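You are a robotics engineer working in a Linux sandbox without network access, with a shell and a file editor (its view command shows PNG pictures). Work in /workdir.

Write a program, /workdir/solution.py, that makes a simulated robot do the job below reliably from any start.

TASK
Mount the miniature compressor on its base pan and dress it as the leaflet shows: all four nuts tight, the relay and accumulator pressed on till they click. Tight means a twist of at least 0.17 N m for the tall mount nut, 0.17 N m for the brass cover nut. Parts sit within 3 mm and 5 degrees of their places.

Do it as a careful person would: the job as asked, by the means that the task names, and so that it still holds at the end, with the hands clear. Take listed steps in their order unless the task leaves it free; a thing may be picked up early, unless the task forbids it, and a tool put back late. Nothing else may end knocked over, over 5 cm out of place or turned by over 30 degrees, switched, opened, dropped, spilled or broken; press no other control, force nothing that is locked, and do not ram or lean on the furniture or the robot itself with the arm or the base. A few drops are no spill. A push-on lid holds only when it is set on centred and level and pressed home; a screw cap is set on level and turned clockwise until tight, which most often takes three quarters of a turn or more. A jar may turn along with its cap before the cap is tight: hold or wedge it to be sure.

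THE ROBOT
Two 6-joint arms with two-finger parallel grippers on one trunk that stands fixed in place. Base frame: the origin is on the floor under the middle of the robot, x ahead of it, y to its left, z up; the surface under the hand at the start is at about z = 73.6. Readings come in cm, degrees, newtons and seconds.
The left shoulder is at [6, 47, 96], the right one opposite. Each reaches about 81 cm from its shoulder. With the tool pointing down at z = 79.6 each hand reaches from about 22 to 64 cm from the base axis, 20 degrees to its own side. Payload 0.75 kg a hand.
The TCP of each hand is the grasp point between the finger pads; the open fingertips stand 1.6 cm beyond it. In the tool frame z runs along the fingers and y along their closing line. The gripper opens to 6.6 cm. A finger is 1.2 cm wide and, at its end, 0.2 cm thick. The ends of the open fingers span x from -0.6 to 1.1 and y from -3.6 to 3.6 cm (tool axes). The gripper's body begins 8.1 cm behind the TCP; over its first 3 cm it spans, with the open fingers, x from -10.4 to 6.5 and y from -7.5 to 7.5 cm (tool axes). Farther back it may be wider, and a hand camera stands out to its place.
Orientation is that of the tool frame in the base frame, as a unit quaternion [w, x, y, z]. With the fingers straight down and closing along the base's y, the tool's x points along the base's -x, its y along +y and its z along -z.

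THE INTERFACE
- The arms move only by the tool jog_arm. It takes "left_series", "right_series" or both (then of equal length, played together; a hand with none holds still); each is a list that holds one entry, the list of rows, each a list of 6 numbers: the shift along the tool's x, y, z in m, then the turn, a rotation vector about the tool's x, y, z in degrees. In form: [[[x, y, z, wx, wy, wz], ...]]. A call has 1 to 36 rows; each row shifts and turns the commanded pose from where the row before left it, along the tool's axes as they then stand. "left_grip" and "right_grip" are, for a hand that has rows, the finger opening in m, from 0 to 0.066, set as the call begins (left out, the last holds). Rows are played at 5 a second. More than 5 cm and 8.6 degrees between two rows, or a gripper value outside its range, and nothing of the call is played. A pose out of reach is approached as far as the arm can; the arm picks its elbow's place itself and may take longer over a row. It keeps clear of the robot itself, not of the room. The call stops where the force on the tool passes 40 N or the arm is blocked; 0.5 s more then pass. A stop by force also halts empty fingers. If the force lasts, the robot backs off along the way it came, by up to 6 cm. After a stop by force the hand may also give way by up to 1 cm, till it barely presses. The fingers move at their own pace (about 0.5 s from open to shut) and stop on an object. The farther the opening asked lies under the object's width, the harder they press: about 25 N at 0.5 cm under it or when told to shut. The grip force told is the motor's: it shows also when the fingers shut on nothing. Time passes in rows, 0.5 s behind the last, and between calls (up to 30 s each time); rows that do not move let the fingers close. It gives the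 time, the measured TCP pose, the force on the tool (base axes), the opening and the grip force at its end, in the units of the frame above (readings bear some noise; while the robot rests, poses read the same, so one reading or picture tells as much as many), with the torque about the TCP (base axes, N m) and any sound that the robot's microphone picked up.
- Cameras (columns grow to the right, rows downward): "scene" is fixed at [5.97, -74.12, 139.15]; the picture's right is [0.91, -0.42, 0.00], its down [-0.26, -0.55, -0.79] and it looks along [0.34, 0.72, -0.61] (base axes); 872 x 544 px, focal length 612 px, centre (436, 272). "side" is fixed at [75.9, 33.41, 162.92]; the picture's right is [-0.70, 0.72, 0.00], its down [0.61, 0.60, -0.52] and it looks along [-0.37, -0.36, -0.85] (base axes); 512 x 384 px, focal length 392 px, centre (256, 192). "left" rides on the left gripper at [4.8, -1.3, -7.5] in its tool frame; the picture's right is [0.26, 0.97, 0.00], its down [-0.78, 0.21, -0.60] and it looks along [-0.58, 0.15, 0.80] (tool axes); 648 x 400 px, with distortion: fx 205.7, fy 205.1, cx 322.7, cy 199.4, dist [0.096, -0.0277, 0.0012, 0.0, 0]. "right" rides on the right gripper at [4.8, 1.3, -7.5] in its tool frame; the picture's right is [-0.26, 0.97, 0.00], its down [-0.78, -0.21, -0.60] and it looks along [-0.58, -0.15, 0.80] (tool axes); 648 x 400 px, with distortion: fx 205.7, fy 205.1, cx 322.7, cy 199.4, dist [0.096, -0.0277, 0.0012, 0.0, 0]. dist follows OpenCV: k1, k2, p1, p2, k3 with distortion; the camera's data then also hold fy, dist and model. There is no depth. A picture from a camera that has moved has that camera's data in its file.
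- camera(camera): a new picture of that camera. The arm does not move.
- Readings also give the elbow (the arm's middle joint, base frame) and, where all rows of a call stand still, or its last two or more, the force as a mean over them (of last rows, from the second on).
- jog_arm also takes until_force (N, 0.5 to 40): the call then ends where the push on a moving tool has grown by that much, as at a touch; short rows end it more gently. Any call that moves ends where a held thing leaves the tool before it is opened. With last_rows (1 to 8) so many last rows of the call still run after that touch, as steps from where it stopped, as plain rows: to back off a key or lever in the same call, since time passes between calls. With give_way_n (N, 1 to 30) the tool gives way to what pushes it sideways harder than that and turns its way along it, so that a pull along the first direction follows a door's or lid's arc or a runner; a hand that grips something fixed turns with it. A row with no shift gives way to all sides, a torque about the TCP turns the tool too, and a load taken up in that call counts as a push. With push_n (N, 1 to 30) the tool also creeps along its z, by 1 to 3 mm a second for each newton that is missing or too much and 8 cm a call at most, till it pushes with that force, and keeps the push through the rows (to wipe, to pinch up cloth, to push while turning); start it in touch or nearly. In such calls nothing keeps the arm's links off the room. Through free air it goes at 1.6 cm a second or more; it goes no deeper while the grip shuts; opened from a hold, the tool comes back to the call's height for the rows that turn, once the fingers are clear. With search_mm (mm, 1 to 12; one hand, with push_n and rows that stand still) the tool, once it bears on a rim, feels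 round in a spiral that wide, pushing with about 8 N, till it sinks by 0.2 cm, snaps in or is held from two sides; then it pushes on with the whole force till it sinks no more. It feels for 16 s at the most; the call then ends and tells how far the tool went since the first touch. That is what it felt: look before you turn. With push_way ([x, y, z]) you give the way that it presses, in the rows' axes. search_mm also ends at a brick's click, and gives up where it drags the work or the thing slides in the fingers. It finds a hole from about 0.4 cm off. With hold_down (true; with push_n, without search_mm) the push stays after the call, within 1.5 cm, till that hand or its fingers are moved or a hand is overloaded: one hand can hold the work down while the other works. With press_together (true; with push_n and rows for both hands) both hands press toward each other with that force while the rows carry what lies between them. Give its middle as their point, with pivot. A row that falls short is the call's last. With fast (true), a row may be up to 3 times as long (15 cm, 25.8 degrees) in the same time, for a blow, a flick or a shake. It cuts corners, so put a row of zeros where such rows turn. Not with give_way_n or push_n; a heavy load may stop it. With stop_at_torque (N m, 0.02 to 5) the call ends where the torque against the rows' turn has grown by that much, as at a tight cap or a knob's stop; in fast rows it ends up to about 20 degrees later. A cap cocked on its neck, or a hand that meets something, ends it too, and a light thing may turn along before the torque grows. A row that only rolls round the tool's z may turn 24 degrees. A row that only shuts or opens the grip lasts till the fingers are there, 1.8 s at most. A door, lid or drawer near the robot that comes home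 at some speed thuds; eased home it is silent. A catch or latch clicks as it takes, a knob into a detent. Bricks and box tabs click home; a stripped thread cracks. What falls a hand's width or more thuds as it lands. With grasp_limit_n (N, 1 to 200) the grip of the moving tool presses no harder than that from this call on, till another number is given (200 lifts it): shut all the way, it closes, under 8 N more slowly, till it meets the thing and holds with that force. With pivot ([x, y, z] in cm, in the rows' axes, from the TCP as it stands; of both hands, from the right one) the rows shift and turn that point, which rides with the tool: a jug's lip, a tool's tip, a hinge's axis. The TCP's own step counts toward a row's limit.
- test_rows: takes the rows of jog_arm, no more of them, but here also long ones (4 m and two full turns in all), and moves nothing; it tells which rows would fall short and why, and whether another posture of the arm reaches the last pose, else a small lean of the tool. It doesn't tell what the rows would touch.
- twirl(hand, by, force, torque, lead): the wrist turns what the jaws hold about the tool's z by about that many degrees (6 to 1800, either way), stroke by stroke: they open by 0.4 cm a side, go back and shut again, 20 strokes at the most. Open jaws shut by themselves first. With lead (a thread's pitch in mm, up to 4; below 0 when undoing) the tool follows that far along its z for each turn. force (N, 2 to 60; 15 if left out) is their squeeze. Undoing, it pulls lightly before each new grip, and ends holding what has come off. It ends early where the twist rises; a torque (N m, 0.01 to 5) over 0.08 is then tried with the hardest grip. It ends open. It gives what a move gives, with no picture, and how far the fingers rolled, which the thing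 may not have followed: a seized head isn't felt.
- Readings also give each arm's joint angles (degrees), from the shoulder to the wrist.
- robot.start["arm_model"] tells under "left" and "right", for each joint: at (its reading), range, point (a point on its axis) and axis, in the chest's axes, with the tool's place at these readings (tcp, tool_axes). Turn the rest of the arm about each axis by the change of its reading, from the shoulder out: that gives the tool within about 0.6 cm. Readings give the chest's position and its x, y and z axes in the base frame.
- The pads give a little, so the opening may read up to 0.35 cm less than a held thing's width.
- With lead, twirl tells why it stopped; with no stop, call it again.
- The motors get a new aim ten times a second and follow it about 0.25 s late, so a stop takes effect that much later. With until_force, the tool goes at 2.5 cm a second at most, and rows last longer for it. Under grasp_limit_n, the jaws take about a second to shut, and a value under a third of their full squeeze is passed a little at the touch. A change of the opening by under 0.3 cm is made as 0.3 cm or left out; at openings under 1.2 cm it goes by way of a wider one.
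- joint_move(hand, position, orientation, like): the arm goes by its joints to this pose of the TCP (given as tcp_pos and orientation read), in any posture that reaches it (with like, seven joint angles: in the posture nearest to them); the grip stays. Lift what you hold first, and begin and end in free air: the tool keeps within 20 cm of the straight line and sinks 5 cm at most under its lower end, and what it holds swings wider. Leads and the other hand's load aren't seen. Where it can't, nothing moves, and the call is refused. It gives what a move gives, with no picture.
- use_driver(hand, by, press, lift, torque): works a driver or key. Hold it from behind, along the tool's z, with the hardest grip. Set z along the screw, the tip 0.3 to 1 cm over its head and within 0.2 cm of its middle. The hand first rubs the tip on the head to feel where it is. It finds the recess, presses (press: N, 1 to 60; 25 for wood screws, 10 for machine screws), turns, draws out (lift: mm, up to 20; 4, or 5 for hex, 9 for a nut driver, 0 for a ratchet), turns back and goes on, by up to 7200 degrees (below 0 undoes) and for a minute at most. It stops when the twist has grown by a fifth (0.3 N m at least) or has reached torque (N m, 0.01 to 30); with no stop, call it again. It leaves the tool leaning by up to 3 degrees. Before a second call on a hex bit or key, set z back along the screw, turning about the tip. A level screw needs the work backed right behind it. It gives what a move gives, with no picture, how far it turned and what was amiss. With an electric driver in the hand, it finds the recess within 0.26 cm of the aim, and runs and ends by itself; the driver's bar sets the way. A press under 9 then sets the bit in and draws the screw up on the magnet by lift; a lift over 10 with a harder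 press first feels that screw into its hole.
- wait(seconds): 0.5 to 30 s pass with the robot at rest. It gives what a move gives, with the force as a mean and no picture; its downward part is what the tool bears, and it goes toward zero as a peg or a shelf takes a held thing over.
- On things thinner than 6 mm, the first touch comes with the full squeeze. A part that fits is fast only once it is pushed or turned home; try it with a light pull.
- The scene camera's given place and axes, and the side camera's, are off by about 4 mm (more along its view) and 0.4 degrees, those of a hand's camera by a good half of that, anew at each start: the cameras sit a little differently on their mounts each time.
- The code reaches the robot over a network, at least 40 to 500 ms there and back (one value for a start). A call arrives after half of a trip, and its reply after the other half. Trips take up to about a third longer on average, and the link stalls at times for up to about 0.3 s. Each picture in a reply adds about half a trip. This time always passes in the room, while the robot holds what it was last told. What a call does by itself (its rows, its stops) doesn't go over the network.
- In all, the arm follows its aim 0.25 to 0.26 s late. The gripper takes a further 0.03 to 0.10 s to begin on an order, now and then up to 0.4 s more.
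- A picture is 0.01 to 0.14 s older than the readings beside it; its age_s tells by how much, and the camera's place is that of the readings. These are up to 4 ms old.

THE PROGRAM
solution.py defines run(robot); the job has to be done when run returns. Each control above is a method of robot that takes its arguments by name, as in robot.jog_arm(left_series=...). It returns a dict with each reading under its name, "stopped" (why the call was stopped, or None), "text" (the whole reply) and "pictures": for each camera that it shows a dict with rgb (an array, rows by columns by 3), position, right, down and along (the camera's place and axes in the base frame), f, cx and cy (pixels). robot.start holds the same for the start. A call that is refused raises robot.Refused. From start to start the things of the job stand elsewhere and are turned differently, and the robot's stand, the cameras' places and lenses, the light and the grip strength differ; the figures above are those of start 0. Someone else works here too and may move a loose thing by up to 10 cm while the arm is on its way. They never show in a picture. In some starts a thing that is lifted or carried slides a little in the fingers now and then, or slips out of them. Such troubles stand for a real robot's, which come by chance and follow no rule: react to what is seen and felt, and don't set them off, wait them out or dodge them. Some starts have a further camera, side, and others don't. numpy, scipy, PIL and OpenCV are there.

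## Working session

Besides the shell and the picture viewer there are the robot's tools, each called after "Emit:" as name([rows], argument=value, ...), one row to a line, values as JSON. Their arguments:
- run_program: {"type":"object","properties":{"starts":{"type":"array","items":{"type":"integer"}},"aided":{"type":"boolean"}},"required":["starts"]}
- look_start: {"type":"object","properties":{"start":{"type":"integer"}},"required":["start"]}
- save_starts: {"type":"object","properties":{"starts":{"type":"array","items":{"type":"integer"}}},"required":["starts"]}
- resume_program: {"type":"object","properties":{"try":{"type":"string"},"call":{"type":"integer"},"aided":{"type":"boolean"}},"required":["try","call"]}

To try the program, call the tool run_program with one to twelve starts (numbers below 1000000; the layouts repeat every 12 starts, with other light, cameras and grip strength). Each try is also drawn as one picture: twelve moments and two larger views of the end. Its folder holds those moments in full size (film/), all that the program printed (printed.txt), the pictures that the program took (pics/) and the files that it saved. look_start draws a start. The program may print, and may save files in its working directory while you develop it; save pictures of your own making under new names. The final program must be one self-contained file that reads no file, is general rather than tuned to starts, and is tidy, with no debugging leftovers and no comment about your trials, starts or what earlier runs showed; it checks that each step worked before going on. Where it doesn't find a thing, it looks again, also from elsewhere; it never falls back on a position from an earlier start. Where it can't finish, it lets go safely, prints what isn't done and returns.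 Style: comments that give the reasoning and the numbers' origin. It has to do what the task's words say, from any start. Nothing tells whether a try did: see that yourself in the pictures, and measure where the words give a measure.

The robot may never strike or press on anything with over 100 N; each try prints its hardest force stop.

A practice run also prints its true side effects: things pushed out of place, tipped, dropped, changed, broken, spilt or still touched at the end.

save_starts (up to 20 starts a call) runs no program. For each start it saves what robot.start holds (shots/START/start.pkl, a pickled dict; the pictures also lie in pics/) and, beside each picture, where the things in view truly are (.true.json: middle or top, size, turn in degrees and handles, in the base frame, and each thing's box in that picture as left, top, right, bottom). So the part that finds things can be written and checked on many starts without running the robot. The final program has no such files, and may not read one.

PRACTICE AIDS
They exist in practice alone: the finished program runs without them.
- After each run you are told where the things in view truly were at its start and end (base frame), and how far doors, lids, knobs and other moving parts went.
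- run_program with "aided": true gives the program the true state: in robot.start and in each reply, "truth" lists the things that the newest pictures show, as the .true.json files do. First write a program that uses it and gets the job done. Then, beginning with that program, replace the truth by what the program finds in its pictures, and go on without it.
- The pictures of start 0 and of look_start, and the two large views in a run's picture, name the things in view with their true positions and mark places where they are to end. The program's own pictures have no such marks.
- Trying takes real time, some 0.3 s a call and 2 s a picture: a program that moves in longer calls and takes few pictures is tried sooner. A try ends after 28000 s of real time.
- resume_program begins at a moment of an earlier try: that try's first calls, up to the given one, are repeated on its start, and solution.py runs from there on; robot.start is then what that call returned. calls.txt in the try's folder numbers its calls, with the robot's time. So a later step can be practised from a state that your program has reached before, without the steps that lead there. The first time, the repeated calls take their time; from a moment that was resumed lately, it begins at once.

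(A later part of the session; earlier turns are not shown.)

View /workdir/v/a.png

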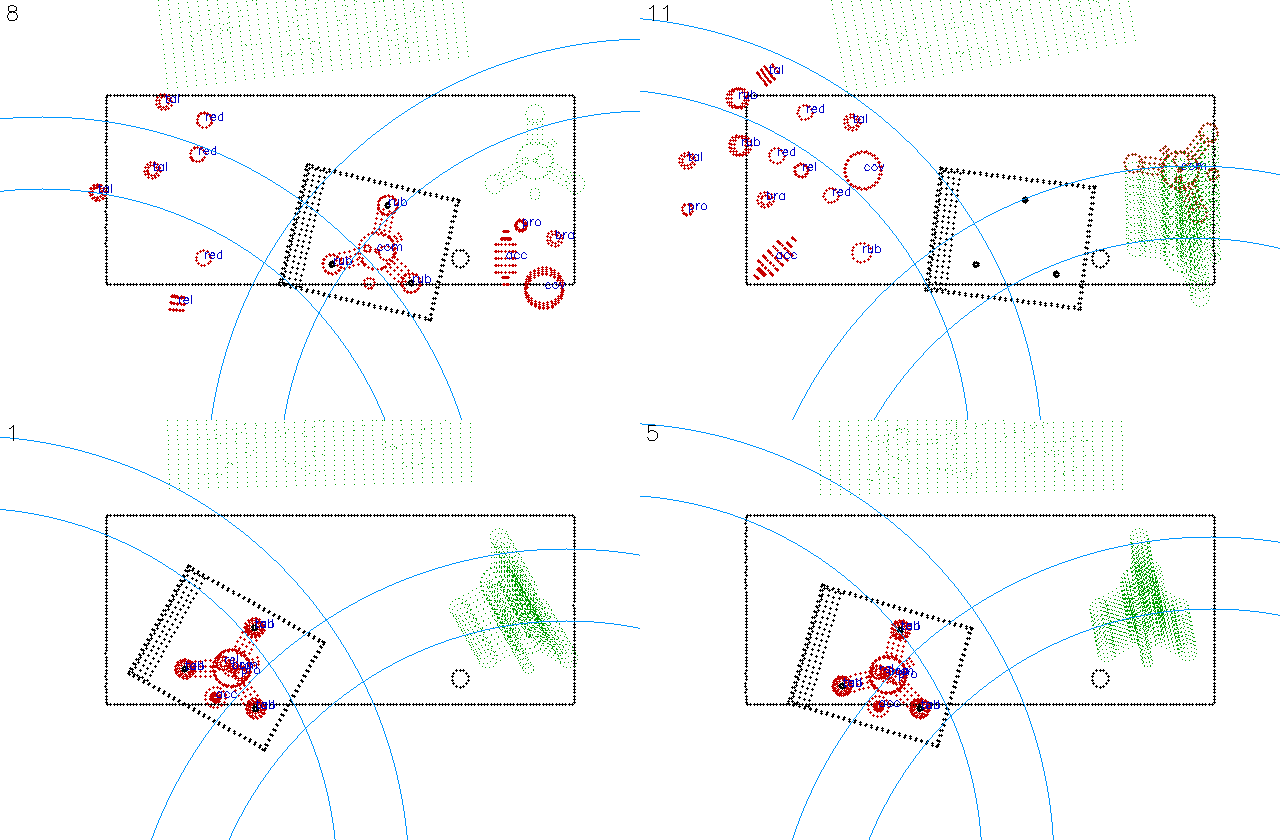

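```bash
cd /workdir && ls && ls src src_038 && wc -l src/* && diff -r src src_038 | head -400
```

```text
dev
lg
lq
mk
mont.py
mx
pics
rep.py
runs
shots
showtrue.py
sm
snaps.py
solution.py
src
src_026
src_029
src_032
src_033
src_034
src_035
src_038
start0
tw
v
src:
10_geometry.py
20_gripper.py
30_arm.py
40_views.py
50_shapes.py
55_fitting.py
60_room.py
65_finding.py
70_hands.py
80_assembly.py

src_038:
10_geometry.py
20_gripper.py
30_arm.py
40_views.py
50_shapes.py
55_fitting.py
60_room.py
65_finding.py
70_hands.py
80_assembly.py
   158 src/10_geometry.py
    71 src/20_gripper.py
   279 src/30_arm.py
   183 src/40_views.py
   200 src/50_shapes.py
   151 src/55_fitting.py
   193 src/60_room.py
   249 src/65_finding.py
   474 src/70_hands.py
   602 src/80_assembly.py
  2560 total
diff -r src/10_geometry.py src_038/10_geometry.py
119c119
< JOINT_HIGH = np.array([170.0, 69.0, 165.0, 170.0, 122.0, 168.0])
---
> JOINT_HIGH = np.array([170.0, 68.5, 165.0, 170.0, 122.0, 168.0])
diff -r src/55_fitting.py src_038/55_fitting.py
7,8c7,8
< # From near, a wrong pose seldom gets more support than the first figure, a right one less than the second.
< BELIEVED, REFUTED = 0.33, 0.22
---
> # The least support of a fit that is believed. A wrong pose seldom gets more from near.
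> BELIEVED = 0.33
diff -r src/60_room.py src_038/60_room.py
131,132c131,132
<     tool must also reach rise cm higher and reserve cm farther, and have room to back off. passing
<     tells that the part may not stay here."""
---
>     tool must also reach the pose that is rise cm higher, and have room to back off. passing tells
>     that the part may not stay here."""
135c135
<                  passing=False, reserve=0.8):
---
>                  passing=False):
140c140
<         self.rise, self.reserve, self.most_lean, self.slack, self.extra_cost = rise, reserve, most_lean, slack, extra_cost
---
>         self.rise, self.most_lean, self.slack, self.extra_cost = rise, most_lean, slack, extra_cost
155c155
<                     reserve = 0 if leniency else self.reserve * tool[:3, 2] * [1, 1, 0]
---
>                     reserve = 0 if leniency else 0.8 * tool[:3, 2] * [1, 1, 0]
diff -r src/65_finding.py src_038/65_finding.py
198c198
<     if fit.support < REFUTED:
---
>     if fit.support < 0.22:
diff -r src/70_hands.py src_038/70_hands.py
275,288c275,287
<     def slides(self, arm, part, nearer):
<         """(cost, way, the loose parts on it, its lane) for each way by which the compressor can be slid
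<         so much nearer to an arm. At a pinch, half of the reserve in the arm's strength is used up."""
<         room, outline = self.room, apply(part.T, part.shape.skin)
<         inward = unit((arm.chain.shoulder - part.at) * [1, 1, 0])
<         obstacles = {thing: apply(thing.T, thing.shape.skin) for thing in room.things([part])} | {room.board: room.holder}
< 
<         def gaps(points):
<             tree = spatial.cKDTree(points[:, :2])
<             return {thing: tree.query(theirs[:, :2])[0].min() for thing, theirs in obstacles.items()}
< 
<         before = gaps(outline)
<         for short, aslant in itertools.product((0, min(nearer, 0.75)), range(-40, 41, 10)):
<             way = rot_z(aslant) @ inward * (nearer - short) / math.cos(math.radians(aslant))
---
>     def plan_slide(self, arm, part, nearer):
>         """(way, the loose parts on it) by which to slide the compressor so much nearer to an arm. Its
>         lane is then kept free."""
>         room, options = self.room, []
>         outline = apply(part.T, part.shape.skin)
>         inward = nearer * unit((arm.chain.shoulder - part.at) * [1, 1, 0])
> 
>         def meets(lane, points):
>             before, passing = (spatial.cKDTree(own[:, :2]).query(points[:, :2])[0].min() for own in (outline, lane))
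>             return passing < min(1.1, before - 0.1)
> 
>         for aslant in range(-40, 41, 10):
>             way = rot_z(aslant) @ inward / math.cos(math.radians(aslant))
290,292c289,291
<             met = [thing for thing, gap in gaps(lane).items() if gap < min(1.1, before[thing] - 0.1)]
<             on_board = (np.abs(apply(inverse(room.board.T), part.at + way)[:2]) < BOARD_HALF - BODY_RADIUS).all()
<             if (on_board or nearer == short) and all(thing in room.loose() for thing in met):
---
>             met = [thing for thing in room.things([part, room.board]) if meets(lane, apply(thing.T, thing.shape.skin))]
>             on_board = not nearer or (np.abs(apply(inverse(room.board.T), part.at + way)[:2]) < BOARD_HALF - BODY_RADIUS).all()
>             if on_board and not meets(lane, room.holder) and all(thing in room.loose() for thing in met):
294,298c293
<                 yield norm(way) + 10 * len(met) + 20 * crowding + 60 * short, way, met, lane
< 
<     def plan_slide(self, arm, part, nearer):
<         """(way, the loose parts on it) of the best slide. Its lane is then kept free."""
<         options = list(self.slides(arm, part, nearer))
---
>                 options.append((norm(way) + 10 * len(met) + 20 * crowding, way, met, lane))
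301c296
<         _, way, met, self.room.lane = min(options, key=lambda option: option[0])
---
>         _, way, met, room.lane = min(options, key=lambda option: option[0])
403,406d397
<         @functools.lru_cache(maxsize=None)
<         def boxed_in(arm, nearer):
<             return part.kind is COMPRESSOR and not any(self.slides(arm, part, nearer))
< 
408,409c399
<         start = Stance(part.kind, part.T, Space(room, [part]), self.arms, reserve=0.0,
<                        extra_cost=lambda arm, tool: 20 * boxed_in(arm, math.ceil(arm.overreach(tool) / 0.7) * 0.7))
---
>         start = Stance(part.kind, part.T, Space(room, [part]), self.arms)
diff -r src/80_assembly.py src_038/80_assembly.py
62,64c62,63
<         between the arms toward the nearest place where they are."""
<         room = self.room
<         for compressor in room.loose(COMPRESSOR):
---
>         between the arms toward the left one, on whose side no post is in the way."""
>         for compressor in self.room.loose(COMPRESSOR):
71,87c70,73
<         poses = [pose(room.pan.T[:3, :3], place) for place in self.pan_places()]
<         good = np.reshape([T[:2, 3] for T in poses if self.reach_for_nuts(T) > 0.3 and self.from_edge(T) > 0
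<                            and (np.abs(apply(inverse(T), room.holder)[:, :2]) > PAN_HALF + 0.8).any(1).all()], (-1, 2))
<         lines = np.array([unit((arm.chain.shoulder - room.pan.at)[:2]) for arm in self.arms])
< 
<         def to_draw(T):
<             return np.abs((good - T[:2, 3]) @ np.linalg.inv(lines)).sum(1).min(initial=200)
< 
<         def nearer(gain, T):
<             return to_draw(room.pan.T) - to_draw(T) - gain
< 
<         return [self.reach_for_nuts, *(functools.partial(nearer, gain) for gain in (10, 6, 3, 0.5))]
< 
<     def pan_places(self):
<         """The board's right end is left to the compressor as long as that is loose."""
<         across = np.arange(-6 if self.room.loose(COMPRESSOR) else -22, 25.1)
<         return apply(self.room.board.T, slab(np.arange(-8.6, 4), across, [0]))
---
>         def leftward(gain, T):
>             return (T - self.room.pan.T)[:3, 3] @ self.room.board.T[:3, 1] - gain
> 
>         return [self.reach_for_nuts, *(functools.partial(leftward, gain) for gain in (7, 4, 1))]
119,121c105,106
<     def plan_draw(self, wish, least):
<         """(workplace, arm, handle, way) that meets a wish with the least drawing, turning and clearing, or
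<         None. The pan never goes quite as planned, so 1 cm is kept to spare if it can be."""
---
>     def plan_draw(self, wish):
>         """(workplace, arm, handle, way) that meets a wish with the least drawing, turning and clearing, or None."""
123c108,110
<         for place in self.pan_places():
---
>         # The board's right end is left to the compressor as long as that is loose.
>         across = np.arange(-6 if room.loose(COMPRESSOR) else -22, 26.1)
>         for place in apply(room.board.T, slab(np.arange(-8, 4.1), across, [0])):
131,133c118,120
<                 if aslant < 30 and self.from_edge(T) > 0 and wish(T) > least:
<                     plans.append((0.6 * norm(way) + 0.3 * abs(rotvec(inverse(room.board.T) @ T)[2]) + (aslant / 15) ** 2
<                                   + 30 * max(0.0, 1 - wish(T)) + 5 * max(0.0, 1 - self.from_edge(T)), T, arm, handle, way))
---
>                 if aslant < 30 and self.from_edge(T) > 0 and wish(T) > 1:
>                     plans.append((0.6 * norm(way) + 0.3 * abs(rotvec(inverse(room.board.T) @ T)[2]) + (aslant / 15) ** 2,
>                                   T, arm, handle, way))
155c142
<         """Move those parts, the big ones first. It ends at one that cannot be moved."""
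---
>         """Move those parts, the big ones first. Returns whether that could be done."""
159c146
<                 return
---
>                 return True
164,166c151,153
<                 if self.next_leg(part):
<                     self.put_aside(part)
<                 elif not movable:
---
>                 if not self.next_leg(part):
>                     if movable:
>                         continue
168c155,156
<                     return
---
>                     return False
>                 self.put_aside(part)
205,207c193,194
<         # Once work has begun, the reserve in the reach takes up the pan's small shifts.
<         room, least = self.room, -0.3 if self.placed else 0.3
<         for _ in range(14):
---
>         room = self.room
>         for _ in range(6):
210c197,198
<                 if wish(room.pan.T) > least:
---
>                 # Once work has begun, the reserve in the reach takes up the pan's small shifts.
>                 if wish(room.pan.T) > (-0.3 if self.placed else 0.3):
212c200
<                 plan = self.plan_draw(wish, least + 0.2)
---
>                 plan = self.plan_draw(wish)
219,222c207
<             # The pan is drawn only right after a look over the table, as something may have been put in its way.
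<             if self.to_clear():
<                 self.clear_way()
<             else:
---
>             if self.clear_way():
225c210
<             self.take_stock()
---
>                 self.take_stock()
258c243
<                 if fit.count > 20 and fit.support < (BELIEVED if len(views) > 1 else REFUTED):
---
>                 if fit.count > 20 and fit.support < BELIEVED:
304c289
<             if fit.count > 45 and fit.support < REFUTED:
---
>             if fit.count > 45 and fit.support < 0.22:
```

```bash
cd /workdir && sed -n 1,330p src/80_assembly.py
```

```text
# ---------------------------------------------------------------------------------------------
# The leaflet's steps.
# ---------------------------------------------------------------------------------------------

class Step:
    """One part's way into its seat, which is given in the frame of the pan or of the compressor.
    entry is the height above the seat at which part and seat first meet, catch that at which the
    part waits to be screwed or pressed home. From drop cm above that it gets there by itself. aside
    keeps it off the centre stud on its way down."""

    def __init__(self, kind, on_pan, seat, entry, catch=0.0, drop=0.35, most_lean=35, aside=(0, 0, 0)):
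        self.kind, self.on_pan, self.seat = kind, on_pan, pose(None, seat)
        self.entry, self.catch, self.drop, self.most_lean, self.aside = entry, catch, drop, most_lean, np.array(aside)


STUDS = STUD_CIRCLE + FEET
STEPS = [*[Step(MOUNT, True, stud + 2.1 * UP, 4.5, drop=2.3) for stud in STUDS],
         Step(COMPRESSOR, True, STUD_CIRCLE + 3.1 * UP, 2.6, most_lean=56),
         *[Step(BUSH, True, stud + 4.1 * UP, 2.4, drop=1.0) for stud in STUDS],
         *[Step(TALL_NUT, True, stud + 6.2 * UP, 1.0, 0.55, drop=0.9, most_lean=2) for stud in STUDS[::-1]],
         Step(ACCUMULATOR, False, (*SOCKET, 6.4), 1.05, 0.15, most_lean=56),
         Step(PROTECTOR, False, (*POCKET, 8.7), 0.75, 0.1, most_lean=25, aside=(0, -0.6, 0)),
         Step(RELAY, False, (*POST, 8.85), 0.7, 0.46, most_lean=25, aside=(0, 0.6, 0)),
         Step(COVER, False, (0, 0, 9.3), 2.1, drop=0.7),
         Step(BRASS_NUT, False, (0, 0, 11.6), 1.0, 0.5, drop=0.9, most_lean=2)]
BENEATH = {COMPRESSOR: [MOUNT], BUSH: [COMPRESSOR], TALL_NUT: [BUSH], COVER: [PROTECTOR, RELAY], BRASS_NUT: [COVER]}
# Where the pan can be gripped (along its front rim and by its studs), and the middle of its weight.
PAN_HANDLES = np.vstack([slab([0.15 - PAN_HALF[0]], range(-9, 6, 2), [PAN_RIM + 0.25]), STUDS + 4.5 * UP])
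PAN_MIDDLE = np.array([0, 2.2, 0])
# Points of the pan that have to be over the board, or it tips on its skids when the accumulator is pressed.
PAN_BEARING = np.array([[-2, -10.5, 0], [-2, 10.5, 0], [-5.5, 0, 0]])
LIFTING_REACH = 56   # how far from its shoulder a leaning hand can lift the compressor
HOVER = 2.2          # the height above the entry from which a seat is last looked at
ROLL_END = 160.0     # the wrist's roll is used this far either way
TIGHT = 0.245        # N m: the task's 0.17, and four times the scatter of a mean of three readings
# Where the fingertips press on a part that clicks home: their height on it, and their opening.
PRESS_POINTS = {RELAY: (1.05, 0.8), ACCUMULATOR: (2.9, 1.2)}
NUTS = (TALL_NUT, BRASS_NUT)
TRIES = 6            # how often a step is begun before the job is given up


class Job(Hands):
    def __init__(self, robot):
        super().__init__(robot)
        self.unmoved = []    # parts that could not be got out of the pan's way
        self.placed = {}     # for each step, the arm that has put a part in its seat, and that part
        self.done = set()    # the steps that have been seen to be right

    # The pan's place. A nut can be turned only with the tool upright, which an arm manages to
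    # about 59 cm from its shoulder, and so the pan has to be drawn nearer.

    def reach_for_nuts(self, T):
        """For the pan at T, how much farther the better placed arm could reach over its studs."""
        nuts = apply(T, [*(STUDS + 6.2 * UP), STUD_CIRCLE + 14.7 * UP])
        wrists = nuts + (WRIST_TO_TCP + 2 + HOVER + 1) * UP
        return max(60.0 - np.linalg.norm(wrists - arm.chain.shoulder, axis=1).max() for arm in self.arms)

    def wishes(self):
        """What may be asked of the pan's pose, the most first; each gives the cm to spare. Where no
        one place suits the nuts and the arm next to the compressor, the compressor goes in first, as
        near to that arm as may be. Where no one draw brings the nuts into reach, the pan zigzags
        between the arms toward the nearest place where they are."""
        room = self.room
        for compressor in room.loose(COMPRESSOR):
            def within(reach, T):
                return reach - norm((apply(T, STUD_CIRCLE) - self.nearer_arm(compressor.at).chain.shoulder)[:2])

            return [lambda T: min(within(LIFTING_REACH + 2, T), self.reach_for_nuts(T)),
                    *(functools.partial(within, LIFTING_REACH + more) for more in (3, 7, 10))]

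        poses = [pose(room.pan.T[:3, :3], place) for place in self.pan_places()]
        good = np.reshape([T[:2, 3] for T in poses if self.reach_for_nuts(T) > 0.3 and self.from_edge(T) > 0
                           and (np.abs(apply(inverse(T), room.holder)[:, :2]) > PAN_HALF + 0.8).any(1).all()], (-1, 2))
        lines = np.array([unit((arm.chain.shoulder - room.pan.at)[:2]) for arm in self.arms])

        def to_draw(T):
            return np.abs((good - T[:2, 3]) @ np.linalg.inv(lines)).sum(1).min(initial=200)

        def nearer(gain, T):
            return to_draw(room.pan.T) - to_draw(T) - gain

        return [self.reach_for_nuts, *(functools.partial(nearer, gain) for gain in (10, 6, 3, 0.5))]

    def pan_places(self):
        """The board's right end is left to the compressor as long as that is loose."""
        across = np.arange(-6 if self.room.loose(COMPRESSOR) else -22, 25.1)
        return apply(self.room.board.T, slab(np.arange(-8.6, 4), across, [0]))

    def from_edge(self, T):
        """How much nearer to the board's front edge the pan could stand."""
        return apply(inverse(self.room.board.T) @ T, PAN_BEARING)[:, 0].min() + BOARD_HALF[0]

    def in_the_way(self, workplace):
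        return [part for part in self.room.loose() if part not in self.unmoved and not self.room.over_pan(part.at)
                and self.room.obstructs(part.kind, part.T, workplace)]

    def drawn(self, handle, way):
        """The pan's pose once a handle is drawn along a way. Its middle swings in behind the handle
        like a trailer; 8 cm is the radius at which a plate of its size rubs."""
        T = self.room.pan.T
        lever = T[:3, :3] @ ((handle - PAN_MIDDLE) * [1, 1, 0])
        before = math.radians(wrap(heading(way) - heading(lever)))
        after = 2 * math.atan(math.tan(before / 2) * math.exp(-norm(way) * norm(lever) / (8 ** 2 + norm(lever) ** 2)))
        return shifted(T, way) @ pose(rot_z(math.degrees(before - after)), handle) @ pose(None, -handle)

    def pan_grip(self, arm, handle, way, cleared=()):
        """(cost, tool pose) of the best grip by which to draw a handle along a way."""
        pan = self.room.pan

        def extra_cost(arm, tool):
            if handle[2] < 3.0 and abs(tool[:3, 1] @ pan.T[:3, 0]) < 0.99:
                return math.inf
            # Across the fingers' closing line only friction holds.
            return 3 * (1 - (tool[:3, 1] @ unit(way)) ** 2) + strain(arm, shifted(tool, way))

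        stance = Stance(HANDLE, pan.T @ pose(None, handle), Space(self.room, cleared), [arm], extra_cost=extra_cost)
        return stance.best_tool(arm, HANDLE.holds[stance.costs.argmin()])

    def plan_draw(self, wish, least):
        """(workplace, arm, handle, way) that meets a wish with the least drawing, turning and clearing, or
        None. The pan never goes quite as planned, so 1 cm is kept to spare if it can be."""
        room, plans = self.room, []
        for place in self.pan_places():
            way = place - room.pan.at
            if wish(shifted(room.pan.T, way)) < -2:
                continue
            for handle, arm in itertools.product(PAN_HANDLES, self.arms):
                # The waist is too soft to shove the pan sideways, so an arm moves it in line with its shoulder.
                aslant = 90 - abs(90 - angle(way[:2], (arm.chain.shoulder - apply(room.pan.T, handle) - way / 2)[:2]))
                T = self.drawn(handle, way)
                if aslant < 30 and self.from_edge(T) > 0 and wish(T) > least:
                    plans.append((0.6 * norm(way) + 0.3 * abs(rotvec(inverse(room.board.T) @ T)[2]) + (aslant / 15) ** 2
                                  + 30 * max(0.0, 1 - wish(T)) + 5 * max(0.0, 1 - self.from_edge(T)), T, arm, handle, way))
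        fixed = np.vstack([room.holder] + [apply(part.T, part.shape.skin) for part in self.unmoved])
        best = math.inf, None
        for cost, T, *draw in sorted(plans, key=lambda plan: plan[0]):
            if cost < best[0] and room.leeway(fixed, T, 1.5).min() > -0.7:
                cleared = self.in_the_way(T)
                cost += 2 * sum(part.kind.span for part in cleared)
                if cost < best[0] - 1:
                    best = min(best, (cost + self.pan_grip(*draw, cleared)[0], (T, *draw)), key=lambda plan: plan[0])
        return best[1]

    def to_clear(self):
        """The loose parts in the pan's way, and those in the compressor's: once the pan is near, there
        may be no room left to pass them to the other hand."""
        parts = self.in_the_way(self.room.workplace)
        for compressor in self.room.loose(COMPRESSOR):
            arm = self.nearer_arm(compressor.at)
            beyond = norm((compressor.at - arm.chain.shoulder)[:2]) - LIFTING_REACH
            parts += self.plan_slide(arm, compressor, (beyond + 1.5) * (beyond > 0))[1]
        return [part for part in parts if part not in self.unmoved]

    def clear_way(self):
        """Move those parts, the big ones first. It ends at one that cannot be moved."""
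        for _ in range(20):
            parts = self.to_clear()
            if not parts:
                return
            movable = next((part for part in sorted(parts, key=lambda part: -part.kind.span) if self.next_leg(part)), None)
            part = movable or parts[0]
            part = self.locate(part.kind, part)
            if part in self.to_clear():
                if self.next_leg(part):
                    self.put_aside(part)
                elif not movable:
                    self.unmoved.append(part)
                    return
        raise Trouble("the pan's way could not be cleared")

    def draw_pan(self, arm, handle, way):
        pan = self.room.pan
        self.sight(arm, pan)
        tool = self.pan_grip(arm, handle, way)[1]
        if tool is None:
            raise Trouble("there is no room to grip the pan")
        # As deep as may be; the corner of a leaning fingertip is lower than its middle.
        tool = shifted(tool, (0.9 * abs(tool[2, 0]) - 0.25) * UP)
        arm.set_opening(2.4)
        self.travel(arm, backed_off(tool, 5))
        self.close_in(arm, tool, 5)
        arm.squeeze()
        # It slides at about 17 N, for which the soft joints need some 4 cm of lead. The lead is
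        # kept in the joints' own terms, from how far they still trail. The aim's height gives way
        # to the vertical force, from before the start: pressed down, the pan would not slide.
        lead, rise, count = np.zeros(6), 0.0, math.ceil(norm(way) / 1.5)
        for number in range(-2, count + 5):
            goal = arm.joints_for(shifted(tool, np.clip(number / count, 0, 1) * way + rise * UP))
            start, end = arm.command, arm.holding(goal) + lead
            arm.play([start + share * (end - start) for share in np.linspace(0.2, 1, 5)])
            log("   drawn", arm.miss(tool), arm.force, arm.opening)
            if arm.stopped or arm.opening < 0.1 or arm.miss(tool) @ unit(way) > norm(way) - 0.3:
                break
            lead += 0.6 * (goal - arm.q) * (number > 0)
            rise += 0.04 * (arm.force[2] + 2)
        if arm.stopped:
            self.room.barred.append(tool)
        self.room.move(pan, self.drawn(handle, arm.miss(tool) * [1, 1, 0]))
        arm.rest()
        arm.regain_command()
        arm.set_opening(2.4)
        arm.glide(backed_off(arm.tool, 6), 0.6)

    def bring_pan_near(self):
        # Once work has begun, the reserve in the reach takes up the pan's small shifts.
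        room, least = self.room, -0.3 if self.placed else 0.3
        for _ in range(14):
            room.workplace = room.pan.T
            for wish in self.wishes():
                if wish(room.pan.T) > least:
                    return
                plan = self.plan_draw(wish, least + 0.2)
                if plan:
                    break
            else:
                break
            room.workplace, *draw = plan
            log("DRAW", draw[0].hand, *draw[1:], apply(inverse(self.room.board.T), self.room.workplace[:3, 3]), rotvec(inverse(self.room.board.T) @ self.room.workplace)[2], [part.kind.name for part in self.in_the_way(self.room.workplace)])
            # The pan is drawn only right after a look over the table, as something may have been put in its way.
            if self.to_clear():
                self.clear_way()
            else:
                self.draw_pan(*draw)
                self.unmoved = []
            self.take_stock()
            log("PAN", apply(inverse(self.room.board.T), self.room.pan.at), rotvec(inverse(self.room.board.T) @ self.room.pan.T), wish(self.room.pan.T))
        self.unmoved = []
        raise Trouble("the pan could not be drawn into reach")

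    # Seating a part

    def relocate(self, parent, views):
        """Note where the pan stands, from its own edges or from the mounted compressor's. A fit that
        is some degrees off still has a third of them, so one with under 45 % is tried from other turns."""
        spread = [0.5, 0.5, 0.2, 0.3, 0.3, 3]
        fit = self.refit(parent, views, spread, 1.0)
        if fit.support < 0.45:
            fit = max(fit, *(Fit(parent.shape, parent.T @ pose(rot_z(turn)), fit.sights).search((2, 2, 0), 0.25).refine(spread)
                             for turn in range(-8, 9, 2)), key=lambda fit: fit.support)
            log("  turned fit", fit.T[:3, 3] - parent.at, rotvec(inverse(parent.T) @ fit.T), fit.support)
        if fit.support < BELIEVED:
            self.stock_taken = False
            raise Trouble("the pan is not where it was")
        self.room.move(self.room.pan, fit.T @ inverse(parent.T) @ self.room.pan.T)

    def sight(self, arm, parent):
        """Look at the pan or the compressor with the arm that is to work on it: what is left of that
        arm's errors is then the same in the looking and in the doing. Returns the views."""
        views = self.look_round(apply(parent.T, STUD_CIRCLE + 5 * UP if parent is self.room.pan else 7 * UP), None, 4, 18, arm)
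        self.relocate(parent, views)
        return views

    def check_beneath(self, step, parent, views):
        """What a step is to cover still lies open, so it may have been moved since it was put there."""
        for earlier, (_, part) in self.placed.items():
            if part.kind in BENEATH.get(step.kind, ()) and norm((part.T - parent.T @ step.seat)[:2, 3]) < COMPRESSOR.span:
                fit = self.refit(part, views, [0.15, 0.15, 0.15, 2, 2, 1])
                if fit.count > 20 and fit.support < (BELIEVED if len(views) > 1 else REFUTED):
                    self.done.remove(earlier)
                    raise Trouble("the %s has left its seat" % part.kind.name)

    def goal(self, step, part, parent):
        def roll_used(arm, tool):
            return abs(MIRROR[arm.hand] * arm.joints_for(tool)[5] + ROLL_END) / 20 if step.most_lean < 5 else 0

        return Stance(part.kind, parent.T @ step.seat, Space(self.room, [part]), self.arms, step.entry + HOVER,
                      step.most_lean, 0.9, roll_used)

    def fetch(self, step, parent):
        """Get a part for this step into a hand that can seat it, by way of the board if it has to
        change hands or be turned over. Returns that arm."""
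        part = None
        for _ in range(8):
            part = self.locate(step.kind, part)
            goal = self.goal(step, part, parent)
            leg = self.open_leg(part, [goal])
            if not leg:
                continue
            start, arm, hold, end = leg
            if end is goal:
                self.check_beneath(step, parent, self.sight(arm, parent))
            self.take(arm, part, start, hold)
            if end is goal:
                return arm
            self.set_down(arm, end)
        raise Trouble("the %s does not get nearer to its place" % step.kind.name)

    def insert(self, arm, step, parent):
        """Lower the held part as far as it goes without force. Returns the tool's pose with the part
        right home, and the part's foot in the tool frame."""
        part, kind = arm.held, step.kind

        def planned_tool():
            tool = self.goal(step, part, parent).best_tool(arm, arm.hold, 4 if kind in NUTS else 12)[1]
            if tool is None or (kind in NUTS and abs(arm.hold[0, 3]) > 0.27):
                raise Trouble("the %s has slid in the fingers" % kind.name)
            return tool

        self.travel(arm, shifted(planned_tool(), parent.T[:3, :3] @ step.aside + (step.entry + HOVER) * UP))
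        for _ in range(3):
            views = [self.check_hold(arm)]
            planned_tool()
            fit = self.refit(parent, views, [0.06, 0.06, 0.02, 0.05, 0.05, 0.3])
            if fit.count > 45 and fit.support < REFUTED:
                raise Trouble("the seat of the %s is not where it was" % kind.name)
            self.check_beneath(step, parent, views)
            # One picture betters what four have shown only if it shows the seat's surroundings well.
            seat = (fit if fit.count > 60 and fit.support > 0.48 else parent).T @ step.seat
            if kind is not COMPRESSOR:
                seat[:3, :3] = swing(part.axis, seat[:3, 2] * np.sign(part.axis[2])) @ part.T[:3, :3]
            tool = seat @ inverse(arm.hold)
            foot = apply(inverse(tool), seat[:3, 3] + kind.foot)
            arm.glide(shifted(tool, (step.entry + 0.55) * UP), 0.5)
            if not arm.settle(shifted(tool, (step.entry + 0.45) * UP), foot, 0.09 if kind.rubber else 0.06, 0.25):
                arm.lift(HOVER)
                break
            log("  above", arm.miss(tool, foot), truth(self, part.kind, part.at))
            if kind.rubber:
                # Rubber is held so lightly that it would slide in the fingers unfelt, so this is looked for.
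                hold = arm.hold
                arm.lower(tool, foot, step.entry - 0.5)
                self.check_hold(arm)
                if norm(arm.hold[:3, 3] - hold[:3, 3]) < 0.3 and angle(arm.hold[:3, 2], hold[:3, 2]) < 10:
                    arm.lower(tool, foot, 0.3)
            elif arm.lower(tool, foot, step.catch - 0.3) > step.catch + 0.2 and kind not in NUTS:
                log("  stuck", arm.miss(tool, foot), arm.force, truth(self, part.kind, part.at))
                arm.pause(2, push_n=9, search_mm=2.5, push_way=(-arm.tool[2, :3]).tolist())
            miss = arm.miss(tool, foot)
            log("  lowered", miss, arm.force, truth(self, part.kind, part.at))
            self.check_grip(arm)
```

```bash
cd /workdir && sed -n 330,602p src/80_assembly.py
```

```text
            self.check_grip(arm)
            if kind is ACCUMULATOR:
                # It is held far from its foot, so a rim may have levered it aside.
                self.check_hold(arm)
            askew = angle((tool @ arm.hold)[:3, 2], seat[:3, 2]) > 7 and not kind.rubber
            if miss[2] < step.catch + step.drop and norm(miss[:2]) < 0.45 and not askew:
                return shifted(tool, miss * [0.5, 0.5, 0]), foot
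            arm.rest()
            arm.lift(step.entry + 1.2 - miss[2])
        raise Trouble("the %s does not go into its seat" % kind.name)

    def confirm(self, arm, part, step, parent, proud):
        """See that the part sits where it should, or up to proud cm higher."""
        def sits(fit, within):
            miss = fit.T[:3, 3] - part.at
            miss[2] -= np.clip(miss[2], 0, proud)
            return fit.support > BELIEVED and norm(miss) < within and angle(fit.T[:3, 2], part.axis) < 25 * within

        if not sits(self.refit(part, [arm.look()], [0.2, 0.2, 0.1, 4, 4, 1]), 0.22):
            views = self.look_round(apply(part.T, part.kind.middle), part, 4, 14, arm)
            self.relocate(parent, views)
            sights = self.room.sights(views, part, radius=part.kind.height + step.entry)
            fit = max((Fit(part.shape, shifted(part.T, rise * UP), sights).refine(LOOSE)
                       for rise in np.arange(0, step.entry + 0.4, 0.4)), key=lambda fit: fit.gain)
            log("  confirm", fit.T[:3, 3] - part.at, angle(fit.T[:3, 2], part.axis), fit.support, fit.gain, snap(fit))
            if not sits(fit, 0.32):
                part.T, part.parent = fit.T, None
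                del self.placed[step]
                raise Trouble("the %s does not sit in its place" % part.kind.name)

    # Pressing home

    @property
    def clicked(self):
        return any(arm.clicked for arm in self.arms)

    def press_till_click(self, arm, tool, point, pushes):
        for push in pushes:
            arm.press(tool, point, push)
            log("   press", push, arm.miss(tool, point), arm.force, arm.clicked)
            if arm.stopped or self.clicked:
                break
        arm.rest()
        arm.regain_command()

    def press_from_above(self, arm, part):
        """Press on the part's top with the fingertips. They can push harder than a grip, which
        slips at 25 N, and leave the part free to stand straight. Returns the arm that has done it:
        the given one, if that reaches."""
        height, opening = PRESS_POINTS[part.kind]
        tip = np.array([PAD[0], 0, FINGERTIP])

        def best_tool():
            stance = Stance(part.kind, part.T, Space(self.room, [part]), [arm], slack=opening - 2 * part.kind.radius)
            return stance.best_tool(arm, pose(rot_y(180), tip) @ pose(None, -height * UP))[1]

        if best_tool() is None:
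            arm = self.other(arm)
            self.sight(arm, part.parent)
        tool = best_tool()
        if tool is None:
            raise Trouble("the %s cannot be pressed from above" % part.kind.name)
        self.travel(arm, shifted(tool, 3 * UP))
        arm.set_opening(opening)
        arm.glide(shifted(tool, (part.kind.height / 2 - height + 0.5) * UP), 0.5)
        arm.settle(shifted(tool, (part.kind.height / 2 - height + 0.4) * UP), tip)
        arm.lower(tool, tip, -0.5)
        self.press_till_click(arm, tool, tip, (15, 20, 24, 28, 31, 34))
        arm.glide(shifted(tool, 3.5 * UP), 0.5)
        arm.set_opening(3.5)
        return arm

    # Screwing on

    def roll_to(self, arm, roll, **options):
        arm.roll(roll - MIRROR[arm.hand] * arm.command[5], **options)

    def start_thread(self, arm, step, parent):
        """Turn the nut under a light push, then draw the barely closed fingers off it. A nut that
        has taken the thread stays behind; a firm pull would shift the pan."""
        nut = arm.held
        tool, foot = self.insert(arm, step, parent)
        arm.press(tool, foot, 4)
        self.roll_to(arm, ROLL_END, pace=12, grasp_limit_n=15)
        arm.rest()
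        log("  turned", arm.miss(tool, foot), arm.force, arm.moment, truth(self, nut.kind, nut.at))
        arm.pause(grasp_limit_n=3)
        arm.lift(2.0)
        arm.pause(2)
        log("  pulled", arm.miss(tool), arm.force, arm.opening, truth(self, nut.kind, nut.at))
        if arm.opening > 2 * nut.kind.radius - 0.4:
            arm.pause(grasp_limit_n=7)
            raise Trouble("the %s does not take the thread" % nut.kind.name)
        arm.held = None

    def centre_on(self, arm, nut, step):
        """Find the nut between the open fingers, and the pan by it. The two pictures are half a turn of
        the wrist apart, which cancels the errors in the camera's place. Returns how proud of its seat the
        nut stands, or None if it is not there."""
        arm.rest()
        views = []
        for roll in (90, -90):
            self.roll_to(arm, roll)
            views.append(arm.look())
        seat = nut.parent.T @ step.seat
        nut.T = shifted(seat, step.catch / 2 * UP)
        fit = self.refit(nut, views, [0.3, 0.3, 0.45, 0.5, 0.5, 1], 0.9)
        nut.T, shift = seat, fit.T[:3, 3] - seat[:3, 3]
        log("  centre", shift, truth(self, nut.kind, nut.at))
        if fit.support < BELIEVED:
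            return None
        # Of its height, up to the whole thread is the nut's own; the rest is the arm's error.
        proud = np.clip(shift[2], 0, step.catch)
        self.room.move(self.room.pan, shifted(self.room.pan.T, shift - proud * UP))
        return proud

    def pull_tight(self, arm, grips):
        """Turn in small steps with the full grip, as long as that holds. Once the nut bears, the twist
        grows by about 0.01 N m a degree. Returns whether the nut is tight."""
        twists, best = [0.0, 0.0], 0.0
        while grips() and len(twists) < (37 if max(twists) > 0.1 else 10):
            arm.roll(2.0, still=3)
            twists.append(-arm.moment @ arm.chain.forward(arm.q)[:3, 2])
            best = max(best, np.mean(twists[-3:]))
            log("   twist", truth(self, TALL_NUT if arm.tool[2, 3] < self.room.board.at[2] + 11 else BRASS_NUT, arm.tool[:3, 3]), arm.q[5], arm.opening, arm.moment, twists[-1])
            # A strong grip is used for some more margin; a weak one slips before that.
            if best > TIGHT + 0.04 or (best > TIGHT and twists[-1] < 0.7 * best):
                break
        return best > TIGHT

    def tighten(self, arm, nut, step):
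        """Run the nut down with a light grip, which slips at about 0.1 N m, and pull it tight. That
        takes six turns of 1 mm. Returns whether it is tight."""
        wide, origin, proud = 2 * nut.kind.radius + 0.8, np.zeros(3), step.catch

        def aim(rise=0.0):
            # The fingertips reach only 8 mm down the nut, so that the gripper's slide swings clear of the centre stud.
            R = arm.tool[:3, :3]
            return pose(swing(R[:, 2], -nut.axis) @ R, nut.at + (nut.kind.height / 2 + proud + FINGERTIP - 0.8 + rise) * UP)

        def gets_to_nut():
            # The hand may sink as its joints' leads are taken off, and is then raised again.
            for _ in range(3):
                if not arm.settle(aim(), origin, 0.12, 0.25):
                    return False
                arm.rest(aim())
                if abs(arm.miss(aim(), origin)[2]) < 0.3:
                    break
            return True

        def grips():
            return abs(arm.opening + 0.1 - 2 * nut.kind.radius) < 0.3 and norm(arm.miss(aim(), origin)[:2]) < 0.4

        if norm(arm.miss(aim(), origin)) > 3:
            self.travel(arm, pose(rot_z(heading(nut.at - arm.chain.shoulder)) @ rot_y(180), aim(1.8)[:3, 3]))
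        snug = False
        for stroke in range(14):
            arm.set_opening(wide)
            if stroke == 0 or snug:
                seen = self.centre_on(arm, nut, step) if arm.settle(aim(0.6), origin, 0.2, 0.4) else None
                if seen is None:
                    return False
                proud = min(proud, seen)
            self.roll_to(arm, -ROLL_END)
            if not gets_to_nut():
                return False
            log("  stroke", stroke, arm.miss(aim(), origin), arm.force, truth(self, nut.kind, nut.at))
            arm.squeeze(FULL_GRIP if snug else 11)
            if snug and self.pull_tight(arm, grips):
                return True
            if grips():
                self.roll_to(arm, ROLL_END, pace=ROW_ROLL if stroke < 4 else 12, grasp_limit_n=11, stop_at_torque=0.07)
            snug, proud = arm.stopped or stroke > 5 or not grips(), max(0.0, proud - 0.09)
            log("   ran", arm.q[5], arm.moment, arm.opening, arm.stopped, arm.miss(aim(), origin))
        return False

    # The steps

    def place(self, step, parent):
        """Bring the step's part into its seat and leave it there."""
        self.bring_pan_near()
        for part in self.room.loose():
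            if step.kind in (MOUNT, COMPRESSOR) and part.kind is not step.kind and self.room.over_pan(part.at) and self.next_leg(part):
                self.put_aside(self.locate(part.kind, part))
        arm = self.fetch(step, parent)
        part = arm.held
        arm.clicked = self.other(arm).clicked = False
        try:
            if part.kind in NUTS:
                self.start_thread(arm, step, parent)
            else:
                tool, foot = self.insert(arm, step, parent)
                if step.catch:
                    self.press_till_click(arm, tool, foot, (10, 14, 18))
                self.let_go(arm, 0.9)
        except Trouble as trouble:
            log("  trouble over the seat", trouble)
            # What leaves the fingers over its seat may have stayed there, which is looked at next.
            if norm(((arm.tool @ arm.hold) - parent.T @ step.seat)[:2, 3]) > 1 or not self.has_lost(arm):
                raise
            self.let_go(arm, 2 * part.kind.radius)
        part.T, part.parent = parent.T @ step.seat, parent
        self.placed[step] = arm, part

    def open_steps(self):
        return [step for step in STEPS if step not in self.done]

    def mount_next(self):
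        step = self.open_steps()[0]
        parent = self.room.pan if step.on_pan else next(part for part in self.room.parts if part.kind is COMPRESSOR)
        if step in self.placed:
            self.sight(self.placed[step][0], parent)
        else:
            self.place(step, parent)
        (arm, part), fast = self.placed[step], True
        if part.kind in NUTS:
            fast = self.tighten(arm, part, step)
            arm.rest()
            arm.set_opening(2 * part.kind.radius + 0.8)
            arm.glide(backed_off(arm.tool, 3.5), 0.6)
        elif part.kind in PRESS_POINTS:
            if not self.clicked:
                self.confirm(arm, part, step, parent, step.catch)
                arm = self.press_from_above(arm, part)
            fast = self.clicked
        self.confirm(arm, part, step, parent, 0.0 if fast else step.catch)
        if not fast:
            raise Trouble("the %s does not get %s" % (part.kind.name, "tight" if part.kind in NUTS else "to click"))
        self.done.add(step)
        log("MOUNTED", part.kind.name, part.at, truth(self, part.kind, part.at))

    def attempt(self, action, *arguments):
        """Do something; after trouble, empty the hands and begin it again from a fresh look. Pictures
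        that show too little to compute with (ValueError) count as trouble too."""
        for tries_left in range(TRIES - 1, -1, -1):
            try:
                for arm in self.arms:
                    self.empty_hand(arm)
                if self.room.pan and not self.stock_taken:
                    self.take_stock()
                return action(*arguments)
            except (Trouble, self.robot.Refused, ValueError) as trouble:
                log("TROUBLE", trouble, "" if isinstance(trouble, Trouble) else traceback.format_exc())
                if not tries_left:
                    raise Trouble(trouble) from trouble

    def withdraw(self):
        """Take the hands clear. What cannot be carried to a free spot is lowered where it is."""
        try:
            for arm in self.arms:
                if self.room.pan:
                    self.attempt(self.park, arm)
        except Trouble:
            for arm in self.arms:
                if arm.held:
                    arm.lower(arm.tool, PAD, -30)
                    self.let_go(arm)


def run(robot):
    job = Job(robot)
    try:
        job.attempt(job.complete_kit, job.attempt(job.explore))
        job.attempt(job.bring_pan_near)
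        # A step comes up again if its part leaves the seat, so there is room for some more.
        for _ in range(len(STEPS) + 6):
            if job.open_steps():
                job.attempt(job.mount_next)
    except Trouble as trouble:
        print("Stopped, as %s." % trouble)
    job.withdraw()
    lacking = ", ".join(step.kind.name for step in job.open_steps())
    print("Not mounted: %s." % lacking if lacking else "The compressor is mounted and dressed.")
```

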